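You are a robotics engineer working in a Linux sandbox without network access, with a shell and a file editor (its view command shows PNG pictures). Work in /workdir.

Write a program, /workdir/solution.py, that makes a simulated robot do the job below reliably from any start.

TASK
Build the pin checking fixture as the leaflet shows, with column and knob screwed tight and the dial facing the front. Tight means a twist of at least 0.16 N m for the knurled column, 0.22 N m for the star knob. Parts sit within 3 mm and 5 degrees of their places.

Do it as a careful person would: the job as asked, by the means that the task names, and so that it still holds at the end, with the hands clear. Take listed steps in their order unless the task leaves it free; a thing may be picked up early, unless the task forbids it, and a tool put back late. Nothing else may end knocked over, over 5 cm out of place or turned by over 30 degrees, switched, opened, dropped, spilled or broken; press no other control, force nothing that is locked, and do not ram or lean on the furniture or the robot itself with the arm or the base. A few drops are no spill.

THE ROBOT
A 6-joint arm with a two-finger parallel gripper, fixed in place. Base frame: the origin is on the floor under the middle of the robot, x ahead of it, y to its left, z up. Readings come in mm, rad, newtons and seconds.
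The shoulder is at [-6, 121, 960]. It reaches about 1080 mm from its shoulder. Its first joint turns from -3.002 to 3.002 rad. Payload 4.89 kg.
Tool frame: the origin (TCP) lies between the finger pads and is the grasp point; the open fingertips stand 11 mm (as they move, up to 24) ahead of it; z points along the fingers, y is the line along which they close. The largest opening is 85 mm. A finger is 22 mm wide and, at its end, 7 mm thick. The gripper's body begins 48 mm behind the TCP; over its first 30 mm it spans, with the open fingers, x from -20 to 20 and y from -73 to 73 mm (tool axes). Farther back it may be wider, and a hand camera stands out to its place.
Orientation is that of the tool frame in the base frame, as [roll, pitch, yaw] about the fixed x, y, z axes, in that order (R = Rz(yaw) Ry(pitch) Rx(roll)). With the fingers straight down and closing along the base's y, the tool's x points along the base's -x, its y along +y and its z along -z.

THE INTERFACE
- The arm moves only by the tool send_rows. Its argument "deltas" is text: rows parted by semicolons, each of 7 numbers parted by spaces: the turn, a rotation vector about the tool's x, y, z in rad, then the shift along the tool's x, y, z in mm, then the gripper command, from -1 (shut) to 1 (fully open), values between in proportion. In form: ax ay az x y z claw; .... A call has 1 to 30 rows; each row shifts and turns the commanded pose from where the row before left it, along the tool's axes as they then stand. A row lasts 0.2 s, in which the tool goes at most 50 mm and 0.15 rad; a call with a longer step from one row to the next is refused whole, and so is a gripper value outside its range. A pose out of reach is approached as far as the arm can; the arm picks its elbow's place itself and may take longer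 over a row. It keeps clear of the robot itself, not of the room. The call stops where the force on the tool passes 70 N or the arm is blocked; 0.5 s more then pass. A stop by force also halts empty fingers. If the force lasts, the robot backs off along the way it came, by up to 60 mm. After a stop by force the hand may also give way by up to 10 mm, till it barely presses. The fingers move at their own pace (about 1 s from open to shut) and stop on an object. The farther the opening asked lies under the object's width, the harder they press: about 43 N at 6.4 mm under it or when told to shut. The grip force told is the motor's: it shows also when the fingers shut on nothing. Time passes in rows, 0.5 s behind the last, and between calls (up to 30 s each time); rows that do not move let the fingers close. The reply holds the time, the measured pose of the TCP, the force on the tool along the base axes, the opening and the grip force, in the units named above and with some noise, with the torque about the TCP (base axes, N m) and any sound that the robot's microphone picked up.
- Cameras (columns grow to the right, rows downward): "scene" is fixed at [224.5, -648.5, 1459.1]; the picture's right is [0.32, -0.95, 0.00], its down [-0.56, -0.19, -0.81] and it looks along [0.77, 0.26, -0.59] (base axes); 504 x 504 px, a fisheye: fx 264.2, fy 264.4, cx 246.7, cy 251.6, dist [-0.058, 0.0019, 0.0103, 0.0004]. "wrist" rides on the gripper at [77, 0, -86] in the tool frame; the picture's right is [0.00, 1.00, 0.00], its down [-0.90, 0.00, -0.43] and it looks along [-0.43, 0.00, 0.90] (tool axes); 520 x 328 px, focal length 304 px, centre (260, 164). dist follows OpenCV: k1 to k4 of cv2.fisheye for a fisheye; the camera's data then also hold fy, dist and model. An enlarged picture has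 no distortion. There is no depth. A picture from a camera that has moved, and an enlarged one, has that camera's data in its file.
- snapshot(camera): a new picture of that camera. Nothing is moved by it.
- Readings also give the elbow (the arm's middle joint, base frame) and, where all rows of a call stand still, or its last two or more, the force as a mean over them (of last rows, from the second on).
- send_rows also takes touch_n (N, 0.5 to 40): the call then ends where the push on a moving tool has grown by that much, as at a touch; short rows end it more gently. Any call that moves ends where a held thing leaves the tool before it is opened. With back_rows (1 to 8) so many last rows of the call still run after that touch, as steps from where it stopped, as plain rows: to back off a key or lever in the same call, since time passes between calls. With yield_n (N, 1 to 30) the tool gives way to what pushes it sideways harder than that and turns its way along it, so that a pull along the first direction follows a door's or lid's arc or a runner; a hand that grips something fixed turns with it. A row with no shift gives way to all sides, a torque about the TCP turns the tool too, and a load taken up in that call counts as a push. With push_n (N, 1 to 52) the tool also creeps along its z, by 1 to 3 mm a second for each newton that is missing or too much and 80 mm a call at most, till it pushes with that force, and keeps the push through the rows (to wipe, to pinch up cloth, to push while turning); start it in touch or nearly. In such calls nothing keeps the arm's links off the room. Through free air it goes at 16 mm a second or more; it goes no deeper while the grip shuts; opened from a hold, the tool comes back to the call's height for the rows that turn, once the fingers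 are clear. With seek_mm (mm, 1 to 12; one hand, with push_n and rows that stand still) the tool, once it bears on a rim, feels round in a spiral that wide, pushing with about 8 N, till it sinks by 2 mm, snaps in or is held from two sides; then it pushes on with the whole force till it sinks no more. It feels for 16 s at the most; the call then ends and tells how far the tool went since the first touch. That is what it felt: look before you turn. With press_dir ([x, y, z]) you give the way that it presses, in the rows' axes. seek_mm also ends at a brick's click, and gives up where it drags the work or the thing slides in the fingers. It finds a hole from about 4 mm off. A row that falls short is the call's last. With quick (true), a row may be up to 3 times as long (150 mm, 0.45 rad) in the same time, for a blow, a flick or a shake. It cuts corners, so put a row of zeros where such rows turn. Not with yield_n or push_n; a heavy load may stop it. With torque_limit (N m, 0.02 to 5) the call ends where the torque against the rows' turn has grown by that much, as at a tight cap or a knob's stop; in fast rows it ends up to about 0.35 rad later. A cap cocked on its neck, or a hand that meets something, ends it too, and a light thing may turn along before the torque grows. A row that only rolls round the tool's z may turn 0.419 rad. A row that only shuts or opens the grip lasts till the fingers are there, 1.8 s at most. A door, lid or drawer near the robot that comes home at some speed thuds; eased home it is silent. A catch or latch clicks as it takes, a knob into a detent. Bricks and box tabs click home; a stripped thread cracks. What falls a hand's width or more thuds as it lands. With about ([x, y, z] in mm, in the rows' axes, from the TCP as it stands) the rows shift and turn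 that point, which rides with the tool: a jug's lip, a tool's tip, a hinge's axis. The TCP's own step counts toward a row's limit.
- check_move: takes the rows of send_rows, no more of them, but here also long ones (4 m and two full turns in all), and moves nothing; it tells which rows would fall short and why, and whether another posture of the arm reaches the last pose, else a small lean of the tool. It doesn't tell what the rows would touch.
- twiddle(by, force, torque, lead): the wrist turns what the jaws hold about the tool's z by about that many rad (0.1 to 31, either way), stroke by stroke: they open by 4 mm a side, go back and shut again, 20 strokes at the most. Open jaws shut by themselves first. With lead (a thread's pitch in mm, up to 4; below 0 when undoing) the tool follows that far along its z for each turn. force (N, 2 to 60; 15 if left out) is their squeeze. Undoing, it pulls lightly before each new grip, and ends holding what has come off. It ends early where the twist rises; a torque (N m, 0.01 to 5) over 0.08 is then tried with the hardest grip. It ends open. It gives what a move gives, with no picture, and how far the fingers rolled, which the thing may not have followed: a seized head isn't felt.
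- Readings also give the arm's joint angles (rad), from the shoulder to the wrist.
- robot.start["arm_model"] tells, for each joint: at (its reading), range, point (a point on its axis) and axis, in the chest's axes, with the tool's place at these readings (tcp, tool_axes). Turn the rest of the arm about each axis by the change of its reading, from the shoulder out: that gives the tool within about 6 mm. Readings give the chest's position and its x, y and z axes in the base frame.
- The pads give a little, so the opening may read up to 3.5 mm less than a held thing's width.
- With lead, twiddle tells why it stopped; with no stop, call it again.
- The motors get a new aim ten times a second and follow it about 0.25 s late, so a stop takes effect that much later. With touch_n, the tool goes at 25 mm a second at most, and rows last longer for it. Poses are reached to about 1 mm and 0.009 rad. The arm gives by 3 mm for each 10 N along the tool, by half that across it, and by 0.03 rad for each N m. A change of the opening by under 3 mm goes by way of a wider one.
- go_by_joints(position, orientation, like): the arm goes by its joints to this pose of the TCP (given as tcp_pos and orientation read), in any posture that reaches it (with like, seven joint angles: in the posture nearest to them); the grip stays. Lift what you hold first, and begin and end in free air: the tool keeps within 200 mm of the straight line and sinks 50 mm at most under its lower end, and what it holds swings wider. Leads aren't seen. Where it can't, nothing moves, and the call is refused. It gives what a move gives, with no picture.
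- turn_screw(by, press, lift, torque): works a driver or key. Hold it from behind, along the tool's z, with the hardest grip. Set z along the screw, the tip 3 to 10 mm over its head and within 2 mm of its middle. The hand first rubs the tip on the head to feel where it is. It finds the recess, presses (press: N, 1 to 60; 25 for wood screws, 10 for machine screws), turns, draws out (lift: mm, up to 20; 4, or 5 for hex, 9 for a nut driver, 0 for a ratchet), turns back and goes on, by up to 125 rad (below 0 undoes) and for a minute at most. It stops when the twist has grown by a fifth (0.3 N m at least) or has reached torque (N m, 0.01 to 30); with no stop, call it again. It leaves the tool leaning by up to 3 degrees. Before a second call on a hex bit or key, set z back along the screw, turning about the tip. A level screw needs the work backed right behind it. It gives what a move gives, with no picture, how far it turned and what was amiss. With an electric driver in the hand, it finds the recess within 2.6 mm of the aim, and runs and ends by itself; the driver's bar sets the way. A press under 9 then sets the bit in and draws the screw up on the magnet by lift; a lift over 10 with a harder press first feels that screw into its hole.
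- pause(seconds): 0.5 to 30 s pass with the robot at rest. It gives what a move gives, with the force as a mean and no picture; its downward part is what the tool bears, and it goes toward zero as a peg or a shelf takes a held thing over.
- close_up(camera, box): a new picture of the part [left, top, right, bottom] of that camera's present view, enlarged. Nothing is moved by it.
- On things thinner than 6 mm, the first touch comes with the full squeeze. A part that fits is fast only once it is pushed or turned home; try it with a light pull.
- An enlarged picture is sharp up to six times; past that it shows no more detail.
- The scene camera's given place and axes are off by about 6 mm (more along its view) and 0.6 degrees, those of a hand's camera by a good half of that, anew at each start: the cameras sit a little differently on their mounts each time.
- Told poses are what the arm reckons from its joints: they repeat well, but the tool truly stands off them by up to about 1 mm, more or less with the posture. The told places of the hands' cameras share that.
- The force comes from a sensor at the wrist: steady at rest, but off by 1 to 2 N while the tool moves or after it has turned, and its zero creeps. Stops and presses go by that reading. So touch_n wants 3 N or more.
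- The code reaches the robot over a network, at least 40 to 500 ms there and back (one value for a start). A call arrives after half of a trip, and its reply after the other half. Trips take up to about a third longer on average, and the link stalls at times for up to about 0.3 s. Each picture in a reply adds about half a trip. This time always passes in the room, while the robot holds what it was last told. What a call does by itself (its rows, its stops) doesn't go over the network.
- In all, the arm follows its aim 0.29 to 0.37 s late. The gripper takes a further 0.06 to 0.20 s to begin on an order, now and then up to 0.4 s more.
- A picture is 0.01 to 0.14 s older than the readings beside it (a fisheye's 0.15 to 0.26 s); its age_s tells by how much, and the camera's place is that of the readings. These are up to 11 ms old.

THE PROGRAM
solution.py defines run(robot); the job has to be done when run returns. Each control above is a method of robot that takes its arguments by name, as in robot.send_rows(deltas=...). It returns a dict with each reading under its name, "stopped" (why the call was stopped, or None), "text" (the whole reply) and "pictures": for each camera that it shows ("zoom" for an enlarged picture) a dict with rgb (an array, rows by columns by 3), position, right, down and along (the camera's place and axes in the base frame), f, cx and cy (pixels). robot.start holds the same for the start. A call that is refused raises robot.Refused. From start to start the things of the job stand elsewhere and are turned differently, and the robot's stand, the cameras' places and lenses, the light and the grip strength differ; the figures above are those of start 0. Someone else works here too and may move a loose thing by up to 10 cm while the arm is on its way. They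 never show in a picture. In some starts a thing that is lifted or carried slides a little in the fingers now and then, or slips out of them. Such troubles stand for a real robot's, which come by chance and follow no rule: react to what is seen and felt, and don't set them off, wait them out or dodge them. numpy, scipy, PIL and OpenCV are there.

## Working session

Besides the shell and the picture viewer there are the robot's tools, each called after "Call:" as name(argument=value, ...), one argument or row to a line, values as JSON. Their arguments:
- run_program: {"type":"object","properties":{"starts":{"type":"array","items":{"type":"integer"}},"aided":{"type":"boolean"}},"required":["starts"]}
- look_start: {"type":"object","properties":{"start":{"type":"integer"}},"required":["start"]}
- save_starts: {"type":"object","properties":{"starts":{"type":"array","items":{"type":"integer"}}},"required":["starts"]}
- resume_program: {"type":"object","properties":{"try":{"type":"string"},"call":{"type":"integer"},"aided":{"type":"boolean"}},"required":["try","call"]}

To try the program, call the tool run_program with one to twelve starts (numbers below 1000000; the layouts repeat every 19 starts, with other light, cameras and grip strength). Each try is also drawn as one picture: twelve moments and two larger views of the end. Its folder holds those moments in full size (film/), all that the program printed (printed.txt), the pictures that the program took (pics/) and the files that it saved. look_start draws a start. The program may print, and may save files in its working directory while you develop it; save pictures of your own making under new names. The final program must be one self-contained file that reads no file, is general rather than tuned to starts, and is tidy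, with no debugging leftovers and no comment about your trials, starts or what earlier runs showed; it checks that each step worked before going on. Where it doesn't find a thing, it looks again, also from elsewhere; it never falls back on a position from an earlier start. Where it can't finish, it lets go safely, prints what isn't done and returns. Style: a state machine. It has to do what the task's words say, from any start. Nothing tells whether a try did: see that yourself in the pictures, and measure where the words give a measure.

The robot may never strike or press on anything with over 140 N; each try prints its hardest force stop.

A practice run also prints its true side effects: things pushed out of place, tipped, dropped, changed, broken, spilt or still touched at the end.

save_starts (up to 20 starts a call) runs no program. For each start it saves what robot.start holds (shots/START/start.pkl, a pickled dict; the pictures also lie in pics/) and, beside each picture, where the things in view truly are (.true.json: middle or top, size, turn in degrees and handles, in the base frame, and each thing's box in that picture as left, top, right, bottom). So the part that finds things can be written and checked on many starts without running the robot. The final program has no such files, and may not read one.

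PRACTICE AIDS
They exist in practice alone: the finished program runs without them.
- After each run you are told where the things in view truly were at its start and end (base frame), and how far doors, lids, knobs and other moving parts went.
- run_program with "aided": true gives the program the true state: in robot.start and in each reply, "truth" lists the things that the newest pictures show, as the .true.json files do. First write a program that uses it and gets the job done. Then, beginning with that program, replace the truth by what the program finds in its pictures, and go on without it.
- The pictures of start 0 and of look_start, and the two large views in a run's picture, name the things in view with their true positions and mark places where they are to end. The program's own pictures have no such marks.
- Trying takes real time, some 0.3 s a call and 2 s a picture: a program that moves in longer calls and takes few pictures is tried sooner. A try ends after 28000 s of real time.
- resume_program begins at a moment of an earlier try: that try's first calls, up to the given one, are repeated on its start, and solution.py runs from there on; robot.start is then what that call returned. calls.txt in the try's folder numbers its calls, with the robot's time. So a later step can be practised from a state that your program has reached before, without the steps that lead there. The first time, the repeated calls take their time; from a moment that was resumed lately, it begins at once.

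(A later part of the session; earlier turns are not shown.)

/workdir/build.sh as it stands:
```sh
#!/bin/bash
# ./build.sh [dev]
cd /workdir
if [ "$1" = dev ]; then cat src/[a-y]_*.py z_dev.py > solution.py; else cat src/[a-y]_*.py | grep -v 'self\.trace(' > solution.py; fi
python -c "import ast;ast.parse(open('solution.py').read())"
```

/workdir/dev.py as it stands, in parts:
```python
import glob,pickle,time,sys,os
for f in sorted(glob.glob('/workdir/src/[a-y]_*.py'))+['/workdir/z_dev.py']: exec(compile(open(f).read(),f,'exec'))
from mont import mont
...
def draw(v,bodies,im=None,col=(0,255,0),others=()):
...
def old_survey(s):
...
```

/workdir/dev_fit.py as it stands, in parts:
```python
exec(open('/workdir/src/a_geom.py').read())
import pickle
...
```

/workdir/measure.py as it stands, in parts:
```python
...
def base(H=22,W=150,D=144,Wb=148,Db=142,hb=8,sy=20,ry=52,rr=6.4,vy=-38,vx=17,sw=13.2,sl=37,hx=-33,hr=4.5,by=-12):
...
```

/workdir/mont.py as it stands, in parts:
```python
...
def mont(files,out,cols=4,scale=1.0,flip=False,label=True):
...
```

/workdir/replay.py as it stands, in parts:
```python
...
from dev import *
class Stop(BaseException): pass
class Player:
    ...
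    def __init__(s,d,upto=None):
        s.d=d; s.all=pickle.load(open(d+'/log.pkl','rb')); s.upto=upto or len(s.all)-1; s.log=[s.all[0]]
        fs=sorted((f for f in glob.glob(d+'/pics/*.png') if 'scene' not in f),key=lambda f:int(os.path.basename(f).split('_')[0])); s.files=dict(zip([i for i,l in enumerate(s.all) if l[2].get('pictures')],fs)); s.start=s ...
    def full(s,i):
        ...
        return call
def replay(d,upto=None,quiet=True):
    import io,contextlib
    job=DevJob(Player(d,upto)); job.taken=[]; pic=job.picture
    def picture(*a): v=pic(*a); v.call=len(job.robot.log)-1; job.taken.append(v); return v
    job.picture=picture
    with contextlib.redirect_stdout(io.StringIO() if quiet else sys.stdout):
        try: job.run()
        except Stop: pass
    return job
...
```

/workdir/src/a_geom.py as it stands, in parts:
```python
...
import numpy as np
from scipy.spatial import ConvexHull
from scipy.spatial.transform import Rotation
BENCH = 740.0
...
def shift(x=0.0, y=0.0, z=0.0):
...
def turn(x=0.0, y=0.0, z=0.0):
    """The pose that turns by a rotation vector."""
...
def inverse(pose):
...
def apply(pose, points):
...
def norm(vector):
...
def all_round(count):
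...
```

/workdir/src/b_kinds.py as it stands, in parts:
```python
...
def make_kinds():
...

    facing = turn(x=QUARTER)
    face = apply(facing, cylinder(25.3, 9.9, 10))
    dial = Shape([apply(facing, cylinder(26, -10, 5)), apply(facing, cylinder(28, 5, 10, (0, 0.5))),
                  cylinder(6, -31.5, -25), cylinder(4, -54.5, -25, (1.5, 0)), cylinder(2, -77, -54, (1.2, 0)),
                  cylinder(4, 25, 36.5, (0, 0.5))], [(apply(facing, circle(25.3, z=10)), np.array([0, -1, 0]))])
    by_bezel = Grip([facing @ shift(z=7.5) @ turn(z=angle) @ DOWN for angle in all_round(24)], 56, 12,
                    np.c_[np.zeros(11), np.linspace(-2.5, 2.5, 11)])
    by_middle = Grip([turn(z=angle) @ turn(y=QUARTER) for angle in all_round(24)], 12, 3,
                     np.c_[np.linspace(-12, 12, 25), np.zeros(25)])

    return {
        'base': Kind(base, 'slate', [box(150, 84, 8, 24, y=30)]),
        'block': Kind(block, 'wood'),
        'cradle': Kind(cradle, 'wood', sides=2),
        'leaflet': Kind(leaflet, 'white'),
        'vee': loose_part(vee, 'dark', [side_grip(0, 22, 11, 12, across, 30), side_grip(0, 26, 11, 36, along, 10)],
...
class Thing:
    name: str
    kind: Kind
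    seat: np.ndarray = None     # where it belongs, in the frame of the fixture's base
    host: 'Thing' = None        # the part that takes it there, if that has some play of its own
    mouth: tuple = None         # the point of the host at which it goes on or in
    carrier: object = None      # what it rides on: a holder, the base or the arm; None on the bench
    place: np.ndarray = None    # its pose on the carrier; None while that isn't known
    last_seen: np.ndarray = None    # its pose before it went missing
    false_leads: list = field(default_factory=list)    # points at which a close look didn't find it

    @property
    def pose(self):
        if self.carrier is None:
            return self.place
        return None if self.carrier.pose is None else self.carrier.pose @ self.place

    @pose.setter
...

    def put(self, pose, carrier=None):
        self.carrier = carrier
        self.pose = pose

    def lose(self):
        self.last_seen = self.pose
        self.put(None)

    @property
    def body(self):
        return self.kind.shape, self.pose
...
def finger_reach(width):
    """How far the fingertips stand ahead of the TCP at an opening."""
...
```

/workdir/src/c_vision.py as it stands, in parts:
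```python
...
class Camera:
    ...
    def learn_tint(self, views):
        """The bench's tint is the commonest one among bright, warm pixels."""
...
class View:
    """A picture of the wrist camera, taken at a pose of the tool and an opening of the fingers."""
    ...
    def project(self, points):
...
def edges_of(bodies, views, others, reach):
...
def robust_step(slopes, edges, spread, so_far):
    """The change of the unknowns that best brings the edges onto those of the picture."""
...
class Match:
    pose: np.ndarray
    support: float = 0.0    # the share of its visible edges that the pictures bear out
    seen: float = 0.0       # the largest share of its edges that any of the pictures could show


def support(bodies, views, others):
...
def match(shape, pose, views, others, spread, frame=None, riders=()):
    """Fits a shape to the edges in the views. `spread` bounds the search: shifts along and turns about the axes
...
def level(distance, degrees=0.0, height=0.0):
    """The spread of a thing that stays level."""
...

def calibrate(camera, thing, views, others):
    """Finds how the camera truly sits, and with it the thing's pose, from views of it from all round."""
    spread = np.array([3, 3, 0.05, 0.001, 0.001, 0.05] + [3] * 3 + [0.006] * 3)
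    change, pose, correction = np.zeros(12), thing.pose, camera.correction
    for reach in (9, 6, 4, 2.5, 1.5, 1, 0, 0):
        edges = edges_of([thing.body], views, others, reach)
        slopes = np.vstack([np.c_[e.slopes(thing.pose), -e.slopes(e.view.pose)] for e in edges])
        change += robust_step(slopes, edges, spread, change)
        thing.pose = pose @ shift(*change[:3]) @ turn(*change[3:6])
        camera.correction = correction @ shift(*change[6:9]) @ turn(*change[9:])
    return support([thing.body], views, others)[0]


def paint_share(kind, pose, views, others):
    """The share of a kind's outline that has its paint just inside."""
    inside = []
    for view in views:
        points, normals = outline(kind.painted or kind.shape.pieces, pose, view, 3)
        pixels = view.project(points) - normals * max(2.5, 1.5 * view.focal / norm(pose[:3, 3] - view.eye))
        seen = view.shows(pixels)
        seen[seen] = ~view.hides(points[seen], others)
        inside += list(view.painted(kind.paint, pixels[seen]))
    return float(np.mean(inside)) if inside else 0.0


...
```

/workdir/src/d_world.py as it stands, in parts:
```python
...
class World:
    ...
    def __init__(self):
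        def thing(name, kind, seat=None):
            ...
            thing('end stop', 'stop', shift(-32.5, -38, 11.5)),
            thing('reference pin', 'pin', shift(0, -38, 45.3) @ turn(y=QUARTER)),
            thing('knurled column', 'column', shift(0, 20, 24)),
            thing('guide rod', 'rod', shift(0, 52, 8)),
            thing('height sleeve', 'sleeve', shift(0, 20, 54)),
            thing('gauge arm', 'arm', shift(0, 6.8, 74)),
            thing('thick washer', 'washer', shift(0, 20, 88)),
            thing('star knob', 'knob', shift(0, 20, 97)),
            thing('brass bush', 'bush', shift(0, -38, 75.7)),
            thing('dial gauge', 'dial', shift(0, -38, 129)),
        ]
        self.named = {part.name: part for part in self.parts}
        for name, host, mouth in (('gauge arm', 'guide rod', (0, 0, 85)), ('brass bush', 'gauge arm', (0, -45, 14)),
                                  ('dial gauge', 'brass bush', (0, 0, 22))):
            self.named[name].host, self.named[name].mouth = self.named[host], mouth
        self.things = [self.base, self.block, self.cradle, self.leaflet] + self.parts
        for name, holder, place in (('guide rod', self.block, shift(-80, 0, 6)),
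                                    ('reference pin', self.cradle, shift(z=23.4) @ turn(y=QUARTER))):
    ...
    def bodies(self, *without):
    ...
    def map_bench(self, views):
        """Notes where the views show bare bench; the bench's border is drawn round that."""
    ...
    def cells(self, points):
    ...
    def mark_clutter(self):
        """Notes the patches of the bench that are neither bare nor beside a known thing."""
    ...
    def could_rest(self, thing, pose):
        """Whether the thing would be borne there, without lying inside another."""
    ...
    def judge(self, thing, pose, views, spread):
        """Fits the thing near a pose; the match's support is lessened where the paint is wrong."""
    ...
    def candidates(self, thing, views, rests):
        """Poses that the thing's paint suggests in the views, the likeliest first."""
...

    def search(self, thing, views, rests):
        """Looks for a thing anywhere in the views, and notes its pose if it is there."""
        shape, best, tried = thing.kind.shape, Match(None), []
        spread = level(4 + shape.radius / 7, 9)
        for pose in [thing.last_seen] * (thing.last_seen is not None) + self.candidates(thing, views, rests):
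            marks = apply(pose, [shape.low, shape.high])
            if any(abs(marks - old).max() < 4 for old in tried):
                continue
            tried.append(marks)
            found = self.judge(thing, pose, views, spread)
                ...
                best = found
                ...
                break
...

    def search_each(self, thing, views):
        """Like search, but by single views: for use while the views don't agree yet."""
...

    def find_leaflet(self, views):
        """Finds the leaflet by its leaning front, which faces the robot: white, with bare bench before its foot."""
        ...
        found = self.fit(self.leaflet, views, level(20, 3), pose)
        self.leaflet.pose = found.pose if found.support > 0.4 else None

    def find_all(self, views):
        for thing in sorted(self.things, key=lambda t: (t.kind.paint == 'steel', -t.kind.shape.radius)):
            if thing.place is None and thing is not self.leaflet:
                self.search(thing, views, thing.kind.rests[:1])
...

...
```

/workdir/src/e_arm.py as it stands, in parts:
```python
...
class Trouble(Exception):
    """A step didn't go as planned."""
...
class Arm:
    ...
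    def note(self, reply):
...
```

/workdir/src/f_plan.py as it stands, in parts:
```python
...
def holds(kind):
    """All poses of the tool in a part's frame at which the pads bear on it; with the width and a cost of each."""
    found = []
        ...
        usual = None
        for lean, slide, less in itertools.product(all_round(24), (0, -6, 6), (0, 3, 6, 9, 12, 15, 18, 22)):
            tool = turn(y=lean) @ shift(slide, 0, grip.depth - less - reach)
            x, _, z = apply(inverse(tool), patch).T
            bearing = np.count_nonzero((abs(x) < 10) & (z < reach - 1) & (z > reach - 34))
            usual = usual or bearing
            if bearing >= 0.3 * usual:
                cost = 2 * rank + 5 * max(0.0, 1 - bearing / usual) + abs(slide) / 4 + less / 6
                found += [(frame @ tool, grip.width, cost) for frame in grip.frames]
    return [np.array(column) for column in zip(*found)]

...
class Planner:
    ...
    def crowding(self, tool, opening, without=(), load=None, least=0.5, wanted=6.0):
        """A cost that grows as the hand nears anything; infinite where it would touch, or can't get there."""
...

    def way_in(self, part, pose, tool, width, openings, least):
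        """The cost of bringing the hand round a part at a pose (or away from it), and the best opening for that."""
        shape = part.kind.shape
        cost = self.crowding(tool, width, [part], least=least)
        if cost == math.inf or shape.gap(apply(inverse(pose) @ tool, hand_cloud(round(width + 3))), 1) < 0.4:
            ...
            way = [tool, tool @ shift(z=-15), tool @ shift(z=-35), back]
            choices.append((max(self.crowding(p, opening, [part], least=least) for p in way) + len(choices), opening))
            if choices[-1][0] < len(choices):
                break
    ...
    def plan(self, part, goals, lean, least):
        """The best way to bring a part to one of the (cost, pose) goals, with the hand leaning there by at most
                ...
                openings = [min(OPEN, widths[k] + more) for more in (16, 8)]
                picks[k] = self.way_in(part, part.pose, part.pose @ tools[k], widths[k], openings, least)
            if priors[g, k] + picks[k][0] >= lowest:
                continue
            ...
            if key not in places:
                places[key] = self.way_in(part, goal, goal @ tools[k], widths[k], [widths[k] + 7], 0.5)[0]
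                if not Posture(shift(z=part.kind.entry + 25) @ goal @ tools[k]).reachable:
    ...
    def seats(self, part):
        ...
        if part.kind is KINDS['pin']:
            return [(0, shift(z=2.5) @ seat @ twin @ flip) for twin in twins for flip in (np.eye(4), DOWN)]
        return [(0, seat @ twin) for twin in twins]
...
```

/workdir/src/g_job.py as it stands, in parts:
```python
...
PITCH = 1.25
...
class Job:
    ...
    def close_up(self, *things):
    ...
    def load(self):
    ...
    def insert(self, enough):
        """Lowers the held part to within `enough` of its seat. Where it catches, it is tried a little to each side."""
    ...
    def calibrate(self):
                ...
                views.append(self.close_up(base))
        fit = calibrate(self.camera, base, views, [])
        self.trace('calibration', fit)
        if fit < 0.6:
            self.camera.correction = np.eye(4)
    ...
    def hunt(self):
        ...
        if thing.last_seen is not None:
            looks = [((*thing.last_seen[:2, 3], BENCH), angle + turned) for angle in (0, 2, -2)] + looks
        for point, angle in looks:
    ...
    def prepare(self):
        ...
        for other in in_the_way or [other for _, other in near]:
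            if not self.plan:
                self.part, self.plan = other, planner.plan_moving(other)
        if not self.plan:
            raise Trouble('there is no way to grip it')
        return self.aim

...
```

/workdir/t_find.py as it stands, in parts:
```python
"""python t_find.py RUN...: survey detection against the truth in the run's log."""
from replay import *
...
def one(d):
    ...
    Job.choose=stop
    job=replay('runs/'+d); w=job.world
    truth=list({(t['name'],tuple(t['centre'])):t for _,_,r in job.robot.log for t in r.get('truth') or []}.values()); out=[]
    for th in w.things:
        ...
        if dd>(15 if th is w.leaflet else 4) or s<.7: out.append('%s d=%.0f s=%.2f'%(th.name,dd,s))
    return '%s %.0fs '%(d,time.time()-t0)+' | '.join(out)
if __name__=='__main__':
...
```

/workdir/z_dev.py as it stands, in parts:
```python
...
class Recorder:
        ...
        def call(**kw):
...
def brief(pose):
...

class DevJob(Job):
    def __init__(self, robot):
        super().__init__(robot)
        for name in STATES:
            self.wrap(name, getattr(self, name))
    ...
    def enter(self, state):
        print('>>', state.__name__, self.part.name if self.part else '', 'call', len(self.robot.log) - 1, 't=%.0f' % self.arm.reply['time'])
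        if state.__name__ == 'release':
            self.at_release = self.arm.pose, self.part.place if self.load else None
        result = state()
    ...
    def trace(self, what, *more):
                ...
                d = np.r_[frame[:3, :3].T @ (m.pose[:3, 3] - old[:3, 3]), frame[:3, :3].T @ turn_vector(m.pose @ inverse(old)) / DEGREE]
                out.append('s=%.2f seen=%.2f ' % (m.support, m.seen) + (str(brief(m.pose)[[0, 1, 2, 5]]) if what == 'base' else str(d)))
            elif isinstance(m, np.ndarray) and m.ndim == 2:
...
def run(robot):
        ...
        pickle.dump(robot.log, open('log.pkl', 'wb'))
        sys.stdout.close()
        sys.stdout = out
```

```bash
cd /workdir; sed -n '/>> choose knurled/,/>> choose brass/p' runs/019_start3/trace.txt | grep -v -E '^>> (choose|locate|prepare|lift|aim|release|grip|seat|screw|carry)|^   (base|load|aim)' | cut -c1-170; echo; sed -n '/>> locate reference pin/,/>> recover/p' runs/019_start1/trace.txt | head -12| cut -c1-170;  sed -n '/>> locate reference pin/,/>> recover/p' runs/019_start2/trace.txt | head -12| cut -c1-170;  sed -n '/>> locate reference pin/,/>> carry/p' runs/019_start3/trace.txt | head -12| cut -c1-170
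```

```text
   plan guide rod FIT w 12 open 28 lean pick 0 tips [-0.  0. 56.] goal [  0.  52.   8.  -0.  -0. 120.]
   grip off [ 0.51 -0.55 -0.05  0.07  0.06 -0.02] F [0.18 0.07 0.12] w 12.0  
   hover off [-0.18 -0.35 18.97  0.11 -0.05 -0.06] F [-1.1 -3.8 -5.6] w 12.0  
   touch off [ 0.12 -0.75  0.17  0.58 -0.04 -0.06] F [-0.4 -0.1  0.7] w 12.0 stopped in row 29: touch 
>> verify guide rod call 205 t=454
   verify s=0.87 seen=0.76 [ 0.38  0.18 -0.62 -0.15  0.16  0.03] guide rod misfit 0.8 mm 0.2 deg
   IN-HAND error (tool frame) [-0.26  0.22  1.16] tilt 0.8
   plan height sleeve FIT w 24 open 40 lean pick 0 tips [ 0. -0.  7.] goal [ -0.  20.  54.  -0.  -0. -90.]
   grip off [-0.17  0.08  0.35 -0.2  -0.15 -0.14] F [-0.12  0.23 -0.09] w 24.1  
   hover off [-0.48  0.43 58.58  0.03  0.21 -0.03] F [-1.  -1.4 -2.1] w 24.1  
   touch off [ 0.42  0.23  0.68  0.03  0.21 -0.03] F [-0.4  0.   0. ] w 24.1 stopped in row 16: touch 
>> verify height sleeve call 236 t=512
   verify s=0.97 seen=0.80 [ 0.68  0.06 -0.17  0.26  0.18 -0.11] height sleeve misfit 0.7 mm 0.3 deg
   IN-HAND error (tool frame) [0.25 0.2  0.45] tilt 0.1
   plan gauge arm FIT w 28 open 44 lean pick 0 tips [ 0.  -0.   5.5] goal [ 0.  7. 74.  0.  0.  0.]
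   grip off [ 0.04 -0.1  -0.31  0.13 -0.07  0.16] F [-0.39  0.35  0.03] w 28.0  
   hover off [ 0.19  0.4  37.94  0.03 -0.2   0.17] F [-1.9 -5.1 -6. ] w 28.0  
   touch off [-0.21 -0.7   0.44  0.08 -0.17  0.17] F [-0.2  0.   0.7] w 28.0 stopped in row 22: touch 
>> verify gauge arm call 266 t=567
   verify s=0.92 seen=0.88 [-0.03 -0.48  0.41  1.32 -0.85  0.32] gauge arm misfit 0.7 mm 1.6 deg
   IN-HAND error (tool frame) [-0.06  0.03  0.31] tilt 1.5
   plan thick washer MOVE w 26 open 42 lean pick 30 tips [2.7 4.7 7.6] goal [ 540. -270.  740.   -0.   -0. -180.]
   grip off [ 1.12  0.03  0.03  0.13 -0.05 -0.26] F [-0.45  0.12  0.39] w 25.2  
>> set_down thick washer call 282 t=596
   set down off [ 0.32  0.33  0.21  0.01 -0.1  -0.14] F [ 0.3  0.3 -0.2] w 25.2 stopped in row 13: touch 
   plan thick washer FIT w 26 open 42 lean pick 0 tips [0.  0.  4.5] goal [   0.   20.   88.   -0.    0. -180.]
   grip off [-1.    0.35  0.68  0.05 -0.14  0.05] F [-0.02  0.11  0.29] w 25.2  
   hover off [-0.21  0.12 25.65 -0.14 -0.08 -0.2 ] F [0.4 1.2 0.4] w 25.2  
   touch off [-0.11  0.02  0.15 -0.14 -0.08 -0.2 ] F [ 0.2 -0.2  0.8] w 25.2 stopped in row 7: touch 
>> verify thick washer call 317 t=666
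   verify s=0.99 seen=1.00 [ 0.27 -0.21  0.63 -0.19 -0.21 -0.31] thick washer misfit 0.7 mm 0.3 deg
   IN-HAND error (tool frame) [-0.36  0.31 -0.19] tilt 0.2
   plan star knob FIT w 35.5 open 51.5 lean pick 0 tips [ 0.  0. 10.] goal [ 0. 20. 97.  0.  0.  0.]
   grip off [ 0.49  0.11 -0.26  0.08  0.12 -0.07] F [0.16 0.12 0.64] w 33.6  
   hover off [-0.47  0.2  16.22  0.32 -0.19 -0.25] F [0.3 0.8 0.9] w 33.6  
   touch off [ 0.03  0.2   8.12  0.23 -0.24 -0.25] F [ 1.4  0.5 -0.6] w 33.6 stopped in row 12: touch 
   twiddle off [ -0.2   -0.18   4.46  -0.34  -0.34 170.09] F [-1.96 -4.94 -5.39] w 51.2  
   twiddle off [ -0.1    0.22   2.76  -0.68  -0.02 170.09] F [-1.53 -5.07 -5.34] w 51.2  
   twiddle off [  0.3    0.22   2.76   0.51  -0.14 -43.  ] F [-0.55 -1.51 -1.73] w 51.2 the twist at the wrist rose to the torque asked for 
>> verify star knob call 348 t=880
   verify s=0.97 seen=0.74 [ 0.55  0.   -0.03 -1.01 -0.15  2.04] gauge arm misfit 1.1 mm 2.6 deg
   verify s=0.86 seen=1.00 [ 0.36  0.27  0.33  0.08 -0.01 16.55] star knob misfit 0.5 mm 0.1 deg
   plan brass bush FIT w 20 open 36 lean pick 0 tips [ 0.   0.  16.5] goal [ -0. -38.  76.   0.  -0. -45.]
   grip off [-0.07  0.06 -0.15 -0.05  0.14  0.01] F [-0.12  0.11  0.31] w 19.9  
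   hover off [-0.53  0.11 15.43  0.12 -0.17 -0.1 ] F [-0.17 -0.54 -0.63] w 19.9  
   touch off [-0.33  0.21  0.63  0.12 -0.17 -0.1 ] F [ 0.8 -0.2  0.5] w 19.9 stopped in row 23: touch 
>> verify brass bush call 377 t=929
   verify s=0.83 seen=0.85 [ 0.02  0.29 -0.17 -0.06 -0.05  0.38] brass bush misfit 2.8 mm 0.1 deg
brass bush: it sits 2.8 mm and 0.1 degrees off its place
   IN-HAND error (tool frame) [ 0.1 -0.3  0.3] tilt 0.2

>> locate reference pin call 118 t=215
>> prepare reference pin call 120 t=218
   plan reference pin FIT w 12 open 28 lean pick 15 tips [1.3 0.  6.6] goal [  -0.  -38.   48. -127.   -0.  127.]
>> aim reference pin call 120 t=218
   aim s=0.97 seen=1.00 [-0.43 -0.08  0.52  0.    0.   -0.22]
>> grip reference pin call 124 t=226
   grip off [-0.12  0.05 -0.44 -0.5  -0.09  0.25] F [-0.07  0.73  0.4 ] w 11.9  
   load s=0.94 seen=0.58 [ 0.52 -0.08 -0.03  0.02 -0.02  0.1 ]
>> lift reference pin call 129 t=236
reference pin, lift: it has slipped out of the fingers
>> recover reference pin call 130 t=238
>> locate reference pin call 186 t=354
>> locate reference pin call 118 t=246
>> prepare reference pin call 120 t=250
   plan reference pin FIT w 12 open 28 lean pick 15 tips [ 1.3  0.  -6.6] goal [ -0. -38.  48.  -0.  90.  -0.]
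>> aim reference pin call 120 t=250
   aim s=0.91 seen=1.00 [ 0.12  0.49  0.37  0.   -0.   -0.15]
>> grip reference pin call 124 t=259
   grip off [ 0.6   0.82  0.41  0.36 -0.25  0.01] F [-0.06 -0.26  0.92] w 11.9  
   load s=0.85 seen=0.45 [-0.99  0.08  0.04  0.    0.04 -0.05]
>> lift reference pin call 129 t=270
reference pin, lift: it has slipped out of the fingers
>> recover reference pin call 130 t=274
>> locate reference pin call 162 t=352
>> locate reference pin call 121 t=205
>> prepare reference pin call 123 t=210
   plan reference pin FIT w 12 open 28 lean pick 0 tips [3. 0. 0.] goal [  0. -38.  48.   0.  90.   0.]
>> aim reference pin call 123 t=210
   aim s=0.78 seen=1.00 [0.39 1.8  1.17 0.   0.   0.24]
>> grip reference pin call 127 t=217
   grip off [ 0.65 -0.37 -0.67 -0.04 -0.08  0.07] F [-0.43 -0.17 -0.37] w 12.0  
   load s=0.94 seen=0.54 [ 2.47  0.33  0.09 -0.01  0.13  0.05]
>> lift reference pin call 132 t=226
>> carry reference pin call 133 t=229
```

```bash
cd /workdir; cat > tru.py <<'E'
import pickle,sys
L=pickle.load(open(f'/workdir/runs/{sys.argv[1]}/log.pkl','rb')); last={}
for i,l in enumerate(L):
    for t in l[2].get('truth') or []:
        if any(n in t['name'] for n in sys.argv[2:]):
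            v=([int(x) for x in t['centre']],int(t['yaw']),t['tilt'])
            if v not in last.setdefault(t['name'],[])[-2 if 'vee' in t['name'] else -1:]: last[t['name']].append(v); print(i,t['name'],*v)
E
python tru.py 019_start3 'gauge arm' rod; python tru.py 018_start6 'gauge arm' rod; python tru.py 019_start1 pin;  python tru.py 019_start2 pin; sed -n 124,134p runs/019_start1/calls.txt | cut -c1-200; python - <<'E'
import pickle
L=pickle.load(open('/workdir/runs/019_start1/log.pkl','rb'))
print(L[130][2]['text'])
E
```

```text
0 guide rod [723, 88, 788] -92 0
0 gauge arm [884, -51, 747] -171 0
192 guide rod [723, 88, 814] -92 0
193 guide rod [539, 66, 917] 150 0
195 guide rod [540, 66, 822] 150 0
198 guide rod [539, 67, 808] 150 0
199 guide rod [539, 67, 809] 150 0
200 guide rod [540, 66, 790] 150 1
202 guide rod [540, 66, 790] 150 0
252 gauge arm [883, -51, 772] -171 0
253 gauge arm [563, 28, 888] 30 0
255 gauge arm [563, 28, 873] 31 0
258 gauge arm [563, 27, 860] 31 0
259 gauge arm [563, 28, 859] 31 0
260 gauge arm [563, 27, 837] 31 0
261 gauge arm [563, 27, 821] 31 0
263 gauge arm [563, 27, 821] 31 1
312 gauge arm [563, 27, 821] 31 0
314 gauge arm [563, 27, 821] 31 1
341 guide rod [540, 67, 790] 150 0
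344 guide rod [539, 66, 790] 149 1
344 gauge arm [563, 27, 821] 33 0
0 guide rod [641, -59, 788] -93 0
0 gauge arm [434, -77, 747] -157 0
189 guide rod [640, -58, 814] -93 0
190 guide rod [645, 110, 917] 0 0
192 guide rod [645, 110, 823] 0 0
195 guide rod [645, 110, 810] 0 0
197 guide rod [646, 110, 790] 0 0
247 gauge arm [435, -77, 747] -157 0
249 gauge arm [435, -77, 772] -157 0
250 gauge arm [600, 111, 887] -90 0
252 gauge arm [600, 109, 873] -90 0
255 gauge arm [601, 110, 860] -90 0
257 gauge arm [601, 110, 836] -90 0
258 gauge arm [601, 110, 821] -90 0
260 gauge arm [601, 110, 821] -90 3
287 gauge arm [601, 110, 821] -90 0
318 gauge arm [601, 110, 821] -90 1
320 gauge arm [601, 110, 821] -89 0
0 reference pin [563, 421, 763] 7 90
0 pin cradle [563, 421, 750] -83 0
128 reference pin [563, 421, 764] 8 90
130 reference pin [563, 421, 763] -172 90
130 pin cradle [563, 422, 750] -82 0
0 reference pin [569, 625, 763] -8 90
0 pin cradle [569, 625, 750] -98 0
128 reference pin [570, 625, 764] -8 90
128 pin cradle [570, 625, 750] -98 0
130 reference pin [569, 624, 764] 172 90
124 225.9 s close_up
125 228.2 s send_rows
126 229.6 s send_rows
127 233.6 s send_rows
128 235.6 s send_rows
129 235.8 s close_up
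130 238.3 s send_rows
131 239.9 s send_rows
132 243.3 s send_rows
133 245.4 s send_rows
134 252.2 s send_rows
time: 238.3
tcp_pos: [563.5, 421.8, 812.1]
orientation: [3.142, 0.253, -1.438]
wrist_force: [0.2, 0.7, -0.3]
wrist_torque: [-0.11, 0.04, 0.0]
width: 0.0
finger_force: 25.7
joint angles: [0.4, 0.581, 0.0, 1.77, 2.419, 1.326, -1.295]
elbow: [272.2, 97.0, 1315.0]
joints allow a turn about the tool's z of: [4.363, -1.745]
chest position: [0.1, -0.2, 960.0]
chest axes: [[1.0, 0.0, 0.0], [0.0, 1.0, 0.0], [0.0, 0.0, 1.0]]
```

```bash
cd /workdir; cat > pv.py <<'E'
"""python pv.py RUN call...: raw pictures at these calls (nearest picture at or after)."""
import sys,pickle,glob,os,cv2
from mont import mont
ims=[]
d=None
for a in sys.argv[1:]:
    if '_' in a:
        d='/workdir/runs/'+a; L=pickle.load(open(d+'/log.pkl','rb'))
        fs=sorted((f for f in glob.glob(d+'/pics/*.png') if 'scene' not in f),key=lambda f:int(os.path.basename(f).split('_')[0]))
        files=dict(zip([i for i,l in enumerate(L) if l[2].get('pictures')],fs)); continue
    c=min(i for i in files if i>=int(a)); im=cv2.imread(files[c]); cv2.putText(im,str(c),(4,16),0,.55,(0,0,255),2); ims.append(im)
mont(ims,'/workdir/pics/d.png',int(os.environ.get('C',3)),float(os.environ.get('S',1)))
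E
python pv.py 019_start1 129 186 188 019_start2 129 142 164
```

```text
(no output)
```

View /workdir/pics/d.png

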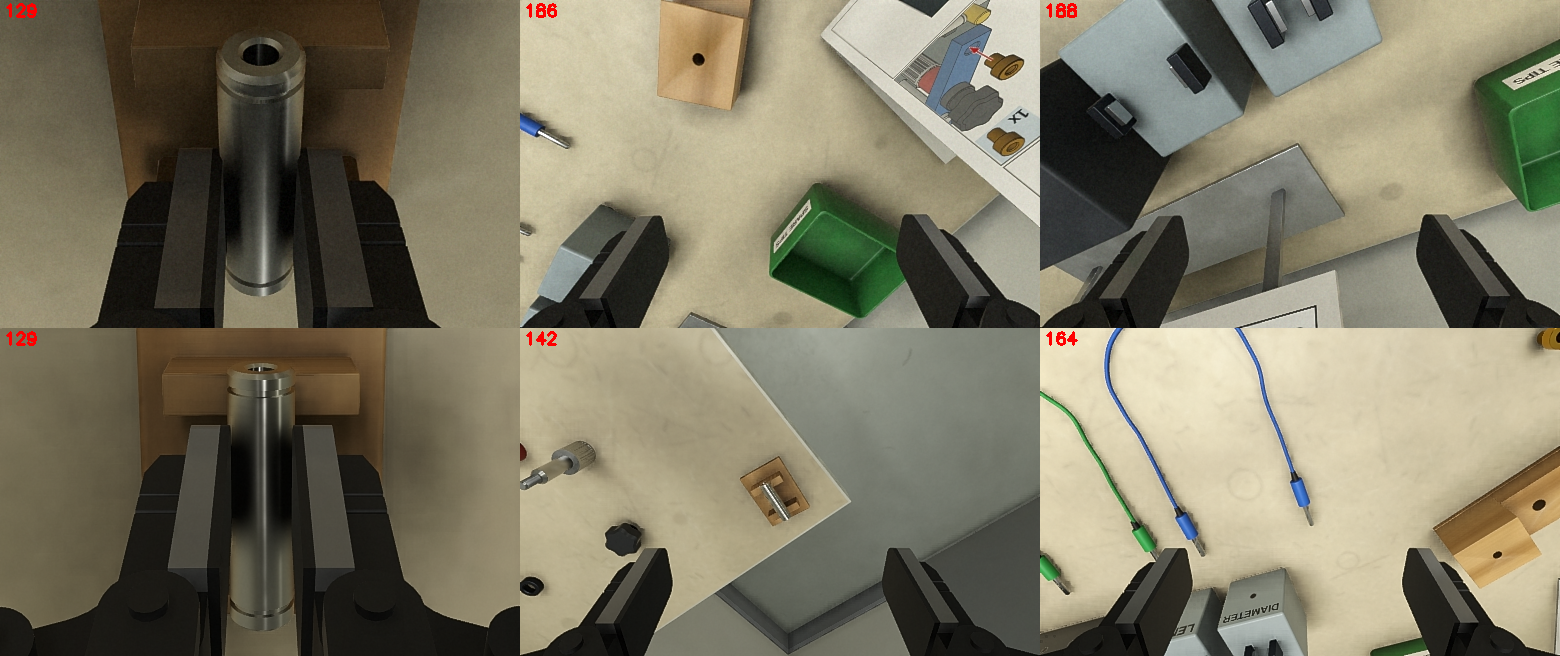

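```bash
cd /workdir; cat > dbg11.py <<'E'
from replay import *
import __main__
orig=calibrate
def cal(camera,thing,views,others):
    print('before',brief(thing.pose)); ims=[draw(v,[thing.body],col=(0,0,255)) for v in views]
    r=orig(camera,thing,views,others); print(r,brief(thing.pose))
    mont([draw(v,[thing.body],im) for v,im in zip(views,ims)],'pics/d.png',3); raise Stop
import dev; dev.calibrate=cal
job=replay('runs/019_start0',quiet=False)
w=job.world
for v in job.overview:
    m=w.search(w.base,[v],w.base.kind.rests[:1])
    if m.pose is not None: print(brief(m.pose),m.support,m.seen)
E
OMP_NUM_THREADS=1 python dbg11.py
```

```text
>> survey  call 0 t=0
>> calibrate  call 19 t=21
before [698.98 177.92 740.     0.     0.   -87.94]
0.5538171529769897 [703.08 175.89 740.     0.03  -0.01 -87.86]
[701.41 178.58 740.     0.     0.   -87.98] 0.7870621426955803 1.0
[702.78 177.5  740.     0.    -0.   -88.04] 0.8203001644604366 1.0
```

View /workdir/pics/d.png

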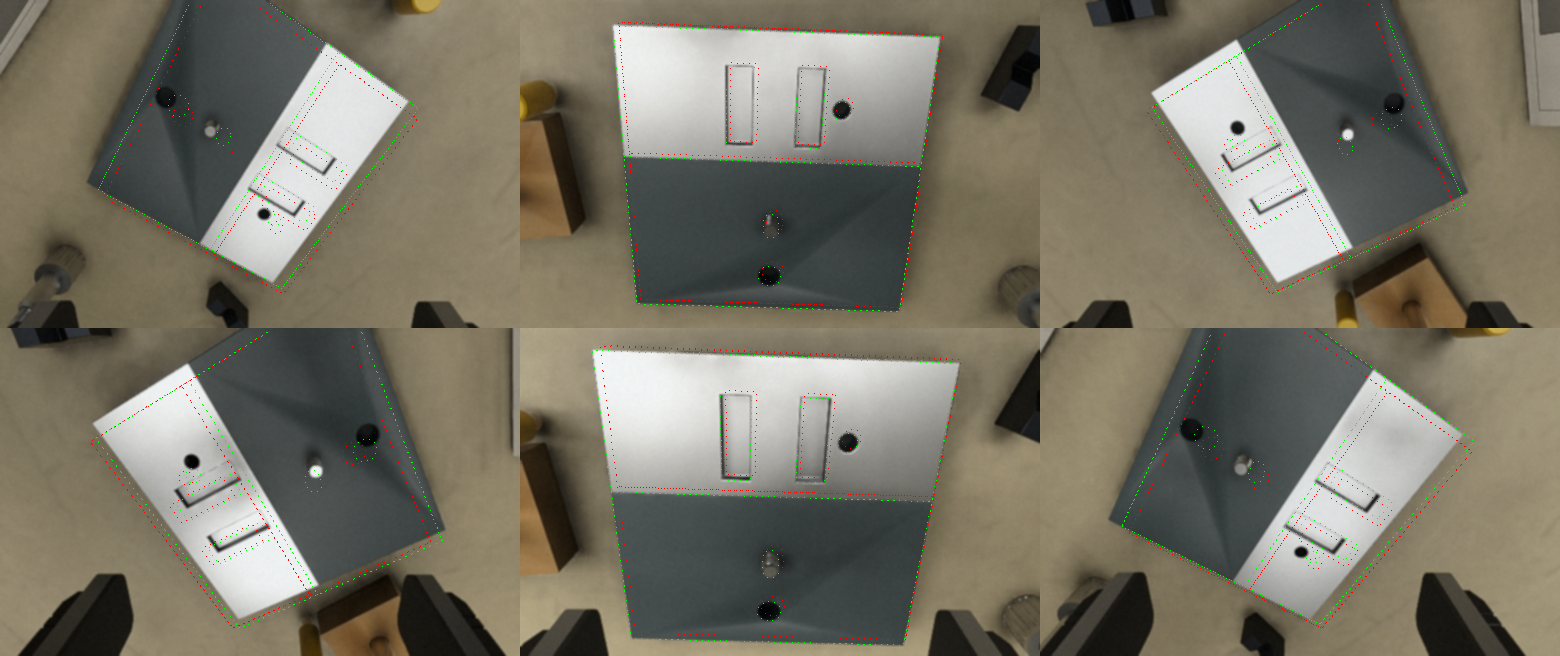

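```bash
cd /workdir; python - <<'E'
s=open('src/c_vision.py').read()
a=s.index("def calibrate("); b=s.index("def paint_share(")
s=s[:a]+'''def calibrate(camera, thing, views):
    """Finds how the camera truly sits, and with it the thing's pose, from views of it from all round:
    roughly from where each view alone puts the thing, then finely from all edges."""
    spread = np.array([5, 5, 0.05, 0.001, 0.001, 0.05] + [3] * 3 + [0.006] * 3)
    shape, pose, correction = *thing.body, camera.correction
    marks = [view.project(apply(match(shape, pose, [view], [], level(20, 3, 4)).pose, shape.pieces[0])) for view in views]

    def misses(change):
        thing.pose = pose @ shift(*change[:3]) @ turn(*change[3:6])
        camera.correction = correction @ shift(*change[6:9]) @ turn(*change[9:])
        pixels = [view.project(apply(thing.pose, shape.pieces[0])) for view in views]
        return np.r_[np.subtract(pixels, marks).ravel() / 3, change / spread]

    change = least_squares(misses, np.zeros(12), x_scale=spread, loss='soft_l1').x
    for reach in (3, 2, 1.5, 1, 0, 0):
        misses(change)
        edges = edges_of([thing.body], views, [], reach)
        slopes = np.vstack([np.c_[e.slopes(thing.pose), -e.slopes(e.view.pose)] for e in edges])
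        change += robust_step(slopes, edges, spread, change)
    misses(change)
    return support([thing.body], views, [])[0]


'''+s[b:]
open('src/c_vision.py','w').write(s)
s=open('src/a_geom.py').read()
s=s.replace("from scipy.spatial import ConvexHull","from scipy.optimize import least_squares\nfrom scipy.spatial import ConvexHull")
open('src/a_geom.py','w').write(s)
s=open('src/g_job.py').read()
s=s.replace("calibrate(self.camera, base, views, [])","calibrate(self.camera, base, views)").replace("if fit < 0.6:","if fit < 0.7:")
open('src/g_job.py','w').write(s)
s=open('t_find.py').read()
s=s.replace("    job=replay('runs/'+d); w=job.world\n","    cal=[]; DevJob.trace=lambda s,what,*m: cal.append(m[0])\n    job=replay('runs/'+d); w=job.world\n").replace("'%s %.0fs '%(d,time.time()-t0)","'%s %.0fs cal %.2f %s '%(d,time.time()-t0,cal[0],brief(job.camera.correction))")
open('t_find.py','w').write(s)
E
OMP_NUM_THREADS=1 timeout 560 python t_find.py 018_start6 019_start{0,1,2,3}; grep calibration runs/019_start[123]/trace.txt runs/018_start6/trace.txt; grep -E 'WRONG|no truth' runs/019*/trace.txt
```

```text
018_start6 25s cal 0.97 [-0.2   2.82 -3.16 -0.38 -0.01  0.02] leaflet d=5 s=0.50
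019_start0 15s cal 0.97 [ 2.69  3.46  6.27 -0.3  -0.19 -0.11] leaflet d=6 s=0.17
019_start1 14s cal 0.98 [-1.95  2.13  9.33  0.08  0.2   0.13] leaflet d=9 s=0.70
019_start2 24s cal 0.97 [ 1.49 -1.45 -2.18 -0.11  0.29  0.13] 
019_start3 11s cal 0.98 [ 2.06 -1.4   2.19 -0.17 -0.17 -0.13] 
runs/019_start1/trace.txt:   calibration 0.9762871861457825 [-1.95  2.13  9.33  0.08  0.2   0.13]
runs/019_start2/trace.txt:   calibration 0.9647711515426636 [ 1.49 -1.45 -2.18 -0.11  0.29  0.13]
runs/019_start3/trace.txt:   calibration 0.9842461943626404 [ 2.06 -1.4   2.19 -0.17 -0.17 -0.13]
runs/018_start6/trace.txt:   calibration 0.9727414846420288 [-0.2   2.82 -3.16 -0.38 -0.01  0.02]
```

```bash
cd /workdir; python - <<'E'
s=open('z_dev.py').read()
s=s.replace('''class DevJob(Job):
    def __init__(self, robot):
        super().__init__(robot)
''','''def dump_state(job):
    w = job.world
    names = {id(t): t.name for t in w.things}
    return dict(things={t.name: (names.get(id(t.carrier)), t.place, t.last_seen, list(t.false_leads)) for t in w.things},
                maps=(np.packbits(w.bare), np.packbits(w.on_bench), np.packbits(w.clutter), w.border), shaken=job.shaken,
                camera=(job.camera.correction, job.camera.bench_tint, job.camera.mount, job.camera.plain.focal, job.camera.plain.centre, job.camera.plain.size))


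def load_state(job, state):
    w = job.world
    named = {t.name: t for t in w.things}
    for name, (carrier, place, last_seen, leads) in state['things'].items():
        t = named[name]
        t.carrier, t.place, t.last_seen, t.false_leads = named.get(carrier), place, last_seen, leads
    w.bare, w.on_bench, w.clutter = (np.unpackbits(m)[:w.bare.size].reshape(w.bare.shape).astype(bool) for m in state['maps'][:3])
    w.border, job.shaken, job.calibrated = state['maps'][3], state['shaken'], True
    c = job.camera
    c.correction, c.bench_tint, c.mount, c.plain.focal, c.plain.centre, c.plain.size = state['camera']


RESUME = None
EXPERIMENT = None


class DevJob(Job):
    def __init__(self, robot):
        if RESUME:
            robot.start = robot.snapshot(camera='wrist')
        super().__init__(robot)
        self.states = {}
        if RESUME:
            load_state(self, RESUME)
            self.survey = (lambda: EXPERIMENT(self)) if EXPERIMENT else (lambda: self.choose)
''')
s=s.replace('''        if state.__name__ == 'release':
''','''        if state.__name__ == 'choose':
            self.states[len(self.robot.log) - 1] = dump_state(self)
        if state.__name__ == 'release':
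''')
s=s.replace("        sys.stdout.close()","        pickle.dump(job.states, open('states.pkl', 'wb'))\n        sys.stdout.close()")
open('z_dev.py','w').write(s)
E
cat > resume.py <<'E'
"""python resume.py RUN CALL [experiment.py]: builds the dev solution with the state of RUN at its last 'choose' at or before CALL."""
import sys,os,pickle,base64,zlib,subprocess
d='/workdir/runs/'+sys.argv[1]; call=int(sys.argv[2])
states=pickle.load(open(d+'/states.pkl','rb'))
c=max(k for k in states if k<=call); print('resume at call',c)
subprocess.run(['/workdir/build.sh','dev'])
with open('/workdir/solution.py','a') as f:
    f.write('\n\nimport base64, zlib\nRESUME = pickle.loads(zlib.decompress(base64.b64decode(%r)))\n'%base64.b64encode(zlib.compress(pickle.dumps(states[c]))))
    if len(sys.argv)>3: f.write(open(sys.argv[3]).read()+'\nEXPERIMENT = experiment\n')
E
cat > mkstate.py <<'E'
import sys,glob,os,pickle,io,contextlib
d='/workdir/runs/'+sys.argv[1]
exec(open(d+'/solution.py').read())
src=open('/workdir/z_dev.py').read(); exec(src[src.index('def dump_state'):src.index('def load_state')])
src=open('/workdir/replay.py').read(); exec(src[src.index('class Stop'):src.index('def replay')])
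cv2.setNumThreads(1)
job=DevJob(Player(d,int(sys.argv[2]))); ent=job.enter; states={}
def enter(s):
    if s.__name__=='choose': states[len(job.robot.log)-1]=dump_state(job)
    return ent(s)
job.enter=enter
with contextlib.redirect_stdout(io.StringIO()):
    try: job.run()
    except Stop: pass
print(list(states)); pickle.dump(states,open(d+'/states.pkl','wb'))
E
(OMP_NUM_THREADS=1 timeout 570 python mkstate.py 019_start3 355 > /tmp/mk.txt 2>&1 &) ; sleep 1; python - <<'E'
import pickle
L=pickle.load(open('/workdir/runs/019_start3/log.pkl','rb'))
for i in (342,343,344): print(i,L[i][0],L[i][1] if L[i][0]=='twiddle' else '',[l for l in L[i][2]['text'].split('\n') if l.split(':')[0] not in ('elbow','chest position','chest axes','joint angles','tcp_pos','orientation','finger_force')])
E
```

```text
342 twiddle {'by': 31, 'lead': 1.25, 'torque': 0.36} ['time: 773.5', 'wrist_force: [-1.9, -5.1, -5.1]', 'mean force: [-1.96, -4.94, -5.39]', 'wrist_torque: [0.48, -0.21, -0.11]', 'width: 51.2', 'fingers rolled: 19.024', 'strokes: 7']
343 twiddle {'by': 31, 'lead': 1.25, 'torque': 0.36} ['time: 839.1', 'wrist_force: [-1.8, -5.4, -5.1]', 'mean force: [-1.53, -5.07, -5.34]', 'wrist_torque: [0.54, -0.19, -0.11]', 'width: 51.2', 'fingers rolled: 15.708', 'strokes: 6']
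344 twiddle {'by': 31, 'lead': 1.25, 'torque': 0.36} ['time: 874.4', 'wrist_force: [-0.2, -1.3, -2.0]', 'mean force: [-0.55, -1.51, -1.73]', 'wrist_torque: [0.12, 0.0, -0.04]', 'width: 51.2', 'fingers rolled: 3.264', 'strokes: 4', 'stopped: the twist at the wrist rose to the torque asked for']
```

```bash
cd /workdir; python - <<'E'
s=open('src/f_plan.py').read()
s=s.replace('''        for lean, slide, less in itertools.product(all_round(24), (0, -6, 6), (0, 3, 6, 9, 12, 15, 18, 22)):
''','''        for lean, slide, less in itertools.product(all_round(24), (0, -6, 6), (0, -3, 1.5, 3, 5, 7.5, 11, 16, 22)):
''')
s=s.replace('''            bearing = np.count_nonzero((abs(x) < 10) & (z < reach - 1) & (z > reach - 34))
            usual = usual or bearing
            if bearing >= 0.3 * usual:
                cost = 2 * rank + 5 * max(0.0, 1 - bearing / usual) + abs(slide) / 4 + less / 6
''','''            bearing = np.clip((reach - z - 1.5) / 3, 0, 1) @ ((abs(x) < 10) & (z > reach - 34))
            usual = usual or bearing
            if bearing >= 0.35 * usual:
                cost = 2 * rank + 10 * max(0.0, 1 - bearing / usual) + abs(slide) / 4 + abs(less) / 6
''')
s=s.replace('''    def way_in(self, part, pose, tool, width, openings, least):''','''    def way_in(self, part, pose, tool, width, openings, least, wanted):''')
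s=s.replace('''cost = self.crowding(tool, width, [part], least=least)''','''cost = self.crowding(tool, width, [part], None, least, wanted)''')
s=s.replace('''            choices.append((max(self.crowding(p, opening, [part], least=least) for p in way) + len(choices), opening))
''','''            worst = max(self.crowding(pose, opening, [part], None, least, wanted) for pose in way)
            choices.append((worst + len(choices), opening))
''')
s=s.replace("widths[k], openings, least)\n","widths[k], openings, least, 5)\n").replace("[widths[k] + 7], 0.5)[0]","[widths[k] + 7], 0.5, 2.5)[0]")
s=s.replace("shift(z=2.5) @ seat @ twin @ flip","shift(z=4.5) @ seat @ twin @ flip")
open('src/f_plan.py','w').write(s)

s=open('src/b_kinds.py').read()
s=s.replace("for angle in all_round(24)], 12, 3,","for angle in all_round(24)], 12, 5,")
s=s.replace("""    last_seen: np.ndarray = None    # its pose before it went missing
""","""    last_rest: np.ndarray = None    # its pose before it was picked up or went missing
    last_seen: np.ndarray = None    # the point at which it went missing
""")
s=s.replace("""    def put(self, pose, carrier=None):
        self.carrier = carrier
        self.pose = pose

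    def lose(self):
        self.last_seen = self.pose
        self.put(None)
""","""    def put(self, pose, carrier=None):
        if self.pose is not None and (self.carrier is None or isinstance(self.carrier, Thing)):
            self.last_rest = self.pose
        self.carrier = carrier
        self.pose = pose

    def lose(self):
        self.last_seen = self.middle
        self.put(None)
""")
open('src/b_kinds.py','w').write(s)

s=open('src/d_world.py').read()
s=s.replace("shift(0, -38, 129)","shift(0, -38, 129.3)").replace("shift(0, -38, 75.7)","shift(0, -38, 76)")
a=s.index("    def search(self"); b=s.index("    def search_each")
s=s[:a]+'''    def doubt(self, thing, pose):
        """How much a find counts less: for each time that it misled, and for lying in what was clutter before."""
        middle = apply(pose, thing.kind.shape.middle)
        cluttered = thing.last_rest is not None and self.clutter[self.cells(middle[None])][0]
        return 0.2 * (cluttered + sum(norm(middle - lead) < 8 for lead in thing.false_leads))

    def search(self, thing, views, rests):
        """Looks for a thing anywhere in the views, and notes its pose if it is there."""
        shape, best, tried = thing.kind.shape, Match(None), []
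        spread = level(4 + shape.radius / 7, 9)
        for pose in [thing.last_rest] * (thing.last_rest is not None) + self.candidates(thing, views, rests):
            marks = apply(pose, [shape.low, shape.high])
            if any(abs(marks - old).max() < 4 for old in tried):
                continue
            tried.append(marks)
            found = self.judge(thing, pose, views, spread)
            found.support -= self.doubt(thing, found.pose)
            if found.support > best.support and found.seen > 0.35:
                if pose is thing.last_rest or self.could_rest(thing, found.pose):
                    best = found
            if best.support > 0.9 or len(tried) >= 24:
                break
        if best.support > 0.6:
            thing.pose = best.pose
        return best

'''+s[b:]
s=s.replace("self.leaflet.pose = found.pose if found.support > 0.4 else None","self.leaflet.pose = found.pose if found.support > 0.3 else None")
s=s.replace('''    def find_all(self, views):
''','''    def find_all(self, views):
        self.find_leaflet(views)
''')
open('src/d_world.py','w').write(s)

s=open('src/g_job.py').read()
s=s.replace("(*thing.last_seen[:2, 3], BENCH)","(*thing.last_seen[:2], BENCH)")
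s=s.replace('''        if not self.plan:
            raise Trouble('there is no way to grip it')
''','''        if not self.plan:
            part.false_leads.append(part.middle)
            part.lose()
            raise Trouble('there is no way to grip it')
''')
open('src/g_job.py','w').write(s)
s=open('z_dev.py').read()
s=s.replace("t.place, t.last_seen, list(t.false_leads))","t.place, (t.last_seen, getattr(t, 'last_rest', None)), list(t.false_leads))").replace("t.carrier, t.place, t.last_seen, t.false_leads = ","t.carrier, t.place, (t.last_seen, t.last_rest), t.false_leads = ")
open('z_dev.py','w').write(s)
E
cat t_plan.py; cat /tmp/mk.txt
```

```text
from dev import *
from multiprocessing import Pool
def one(s):
    pics=sv(s); st=pickle.load(open(f'shots/{s}/start.pkl','rb'))
    class R: start=st
    job=Job(R); w=job.world
    truth=list({(t['name'],tuple(t['centre'])):t for p in pics for t in p['truth']}.values())
    for th in w.things:
        c=[t for t in truth if t['name']==NAMES.get(th.name,th.name)]
        if c and not th.carrier: th.pose=truth_pose(th,c[0]); truth.remove(c[0])
    views=[View(job.camera,p) for p in pics]; job.camera.learn_tint(views); w.map_bench(views); w.mark_clutter()
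    out=[]
    for p in w.parts:
        if p.pose is not None:
            t0=time.time(); pl=job.planner.plan_fitting(p) or job.planner.plan_moving(p); dt=time.time()-t0
            if not pl: out.append(p.name+':NONE')
            else:
                l=lean_of(p.pose@pl.hold)/DEGREE; yaw=heading(inverse(p.seat)@pl.goal)/DEGREE
                out.append('%s:%s%s%s%s'%(p.name.split()[-1],'' if pl.fitting else 'MOVE ','L%.0f '%l if l>1 else '','yaw%.0f '%yaw if 'dial' in p.name and pl.fitting else '','%.0fs'%dt if dt>2 else ''))
        p.put(w.base.pose@p.seat,w.base)
    return '%d '%s+' '.join(o for o in out if not o.endswith(':'))
with Pool(2) as p:
    for r in p.imap(one,[int(a) for a in sys.argv[1:]] or range(19)): print(r,flush=True)
[31, 63, 92, 121, 150, 180, 209, 240, 270, 291, 321, 352]
```

```bash
cd /workdir; python - <<'E'
s=open('t_plan.py').read()
s=s.replace("    views=[View(job.camera,p) for p in pics]; job.camera.learn_tint(views); w.map_bench(views); w.mark_clutter()","    views,_=old_survey(s); w.map_bench(views); w.find_leaflet(views); w.mark_clutter()")
s=s.replace("out.append('%s:%s%s%s%s'%(p.name.split()[-1],","tips=apply(pl.hold,[0,0,finger_reach(pl.width)]); d=norm(tips-apply(holds(p.kind)[0][np.argmin([norm(h[:3,:2]-pl.hold[:3,:2])+c for h,_,c in zip(*holds(p.kind))])],[0,0,finger_reach(pl.width)]))\n                out.append('%s:%s%s%s%s%s'%(p.name.split()[-1],'d%.0f '%d if d>.5 and l<1 else '',")
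open('t_plan.py','w').write(s)
E
OMP_NUM_THREADS=1 timeout 560 python t_plan.py
cat > exp1.py <<'E'
def experiment(job):
    w, arm = job.world, job.arm
    def look(tag):
        v = job.close_up(w.base, w.named['gauge arm'])
        a = w.named['gauge arm']
        f = match(a.kind.shape, a.pose, [v], w.bodies(a), (1.5, 1.5, 1, 0.03, 0.05, 0.07))
        off = inverse(w.base.pose @ a.seat) @ f.pose
        t = [(t['name'][-4:], t['centre'], t['yaw'], t['tilt']) for t in job.robot.log[-1][2].get('truth') or [] if t['name'] in ('gauge arm', 'star knob', 'guide rod')]
        print(tag, 'arm', brief(off), 's=%.2f seen=%.2f' % (f.support, f.seen), t)
    def tw(**kw):
        r = arm.note(job.robot.twiddle(**kw))
        print('  tw', kw, r['fingers rolled'], r['strokes'], r['stopped'], r['tcp_pos'][2])
        return r['stopped']
    def screw():
        part = job.part
        job.insert(part.kind.entry - 3)
        part.put(w.base.pose @ job.plan.goal)
        look('inserted')
        for _ in range(5):
            s = tw(by=31, lead=PITCH, torque=0.07)
            look('run down')
            if s: break
        for torque in (0.15, 0.26, 0.36):
            tw(by=6, lead=PITCH, torque=torque)
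            look('torque %s' % torque)
        tw(by=-1.0, lead=-PITCH, force=40, torque=0.6)
        look('undone')
        tw(by=6, lead=PITCH, torque=0.3)
        look('again')
        return None
    job.screw = screw
    return job.choose
E
python resume.py 019_start3 321 exp1.py
```

```text
0 pin:d2  gauge:L60 yaw0 
1 pin:d2  gauge:L60 yaw0 
2 pin:d2  thick washer:NONE gauge:L60 yaw-0 
3 pin:d2  thick washer:NONE gauge:L60 yaw0 
4 block:d6  pin:d2  gauge:L60 yaw-0 
5 left vee block:NONE stop:d6  pin:d2  gauge:L60 yaw-0 
6 pin:d2  gauge:L45 yaw0 
7 block:L15  pin:d2  gauge:MOVE L15 2s
8 pin:d2  gauge:L45 yaw-0 
9 pin:d2  gauge:L60 yaw0 
10 block:MOVE L30  pin:d2  gauge:L45 yaw0 
11 pin:d2  gauge:MOVE 
12 pin:d2  gauge:L45 yaw0 
13 pin:d2  gauge:L60 yaw-0 
14 pin:d2  gauge:L45 yaw-0 
15 pin:d2  bush:d6  gauge:MOVE 
16 pin:d2  thick washer:NONE knob:MOVE L15  gauge:L45 yaw-0 
17 pin:d2  gauge:L60 yaw-0 
18 pin:d2  gauge:MOVE 
resume at call 321
```

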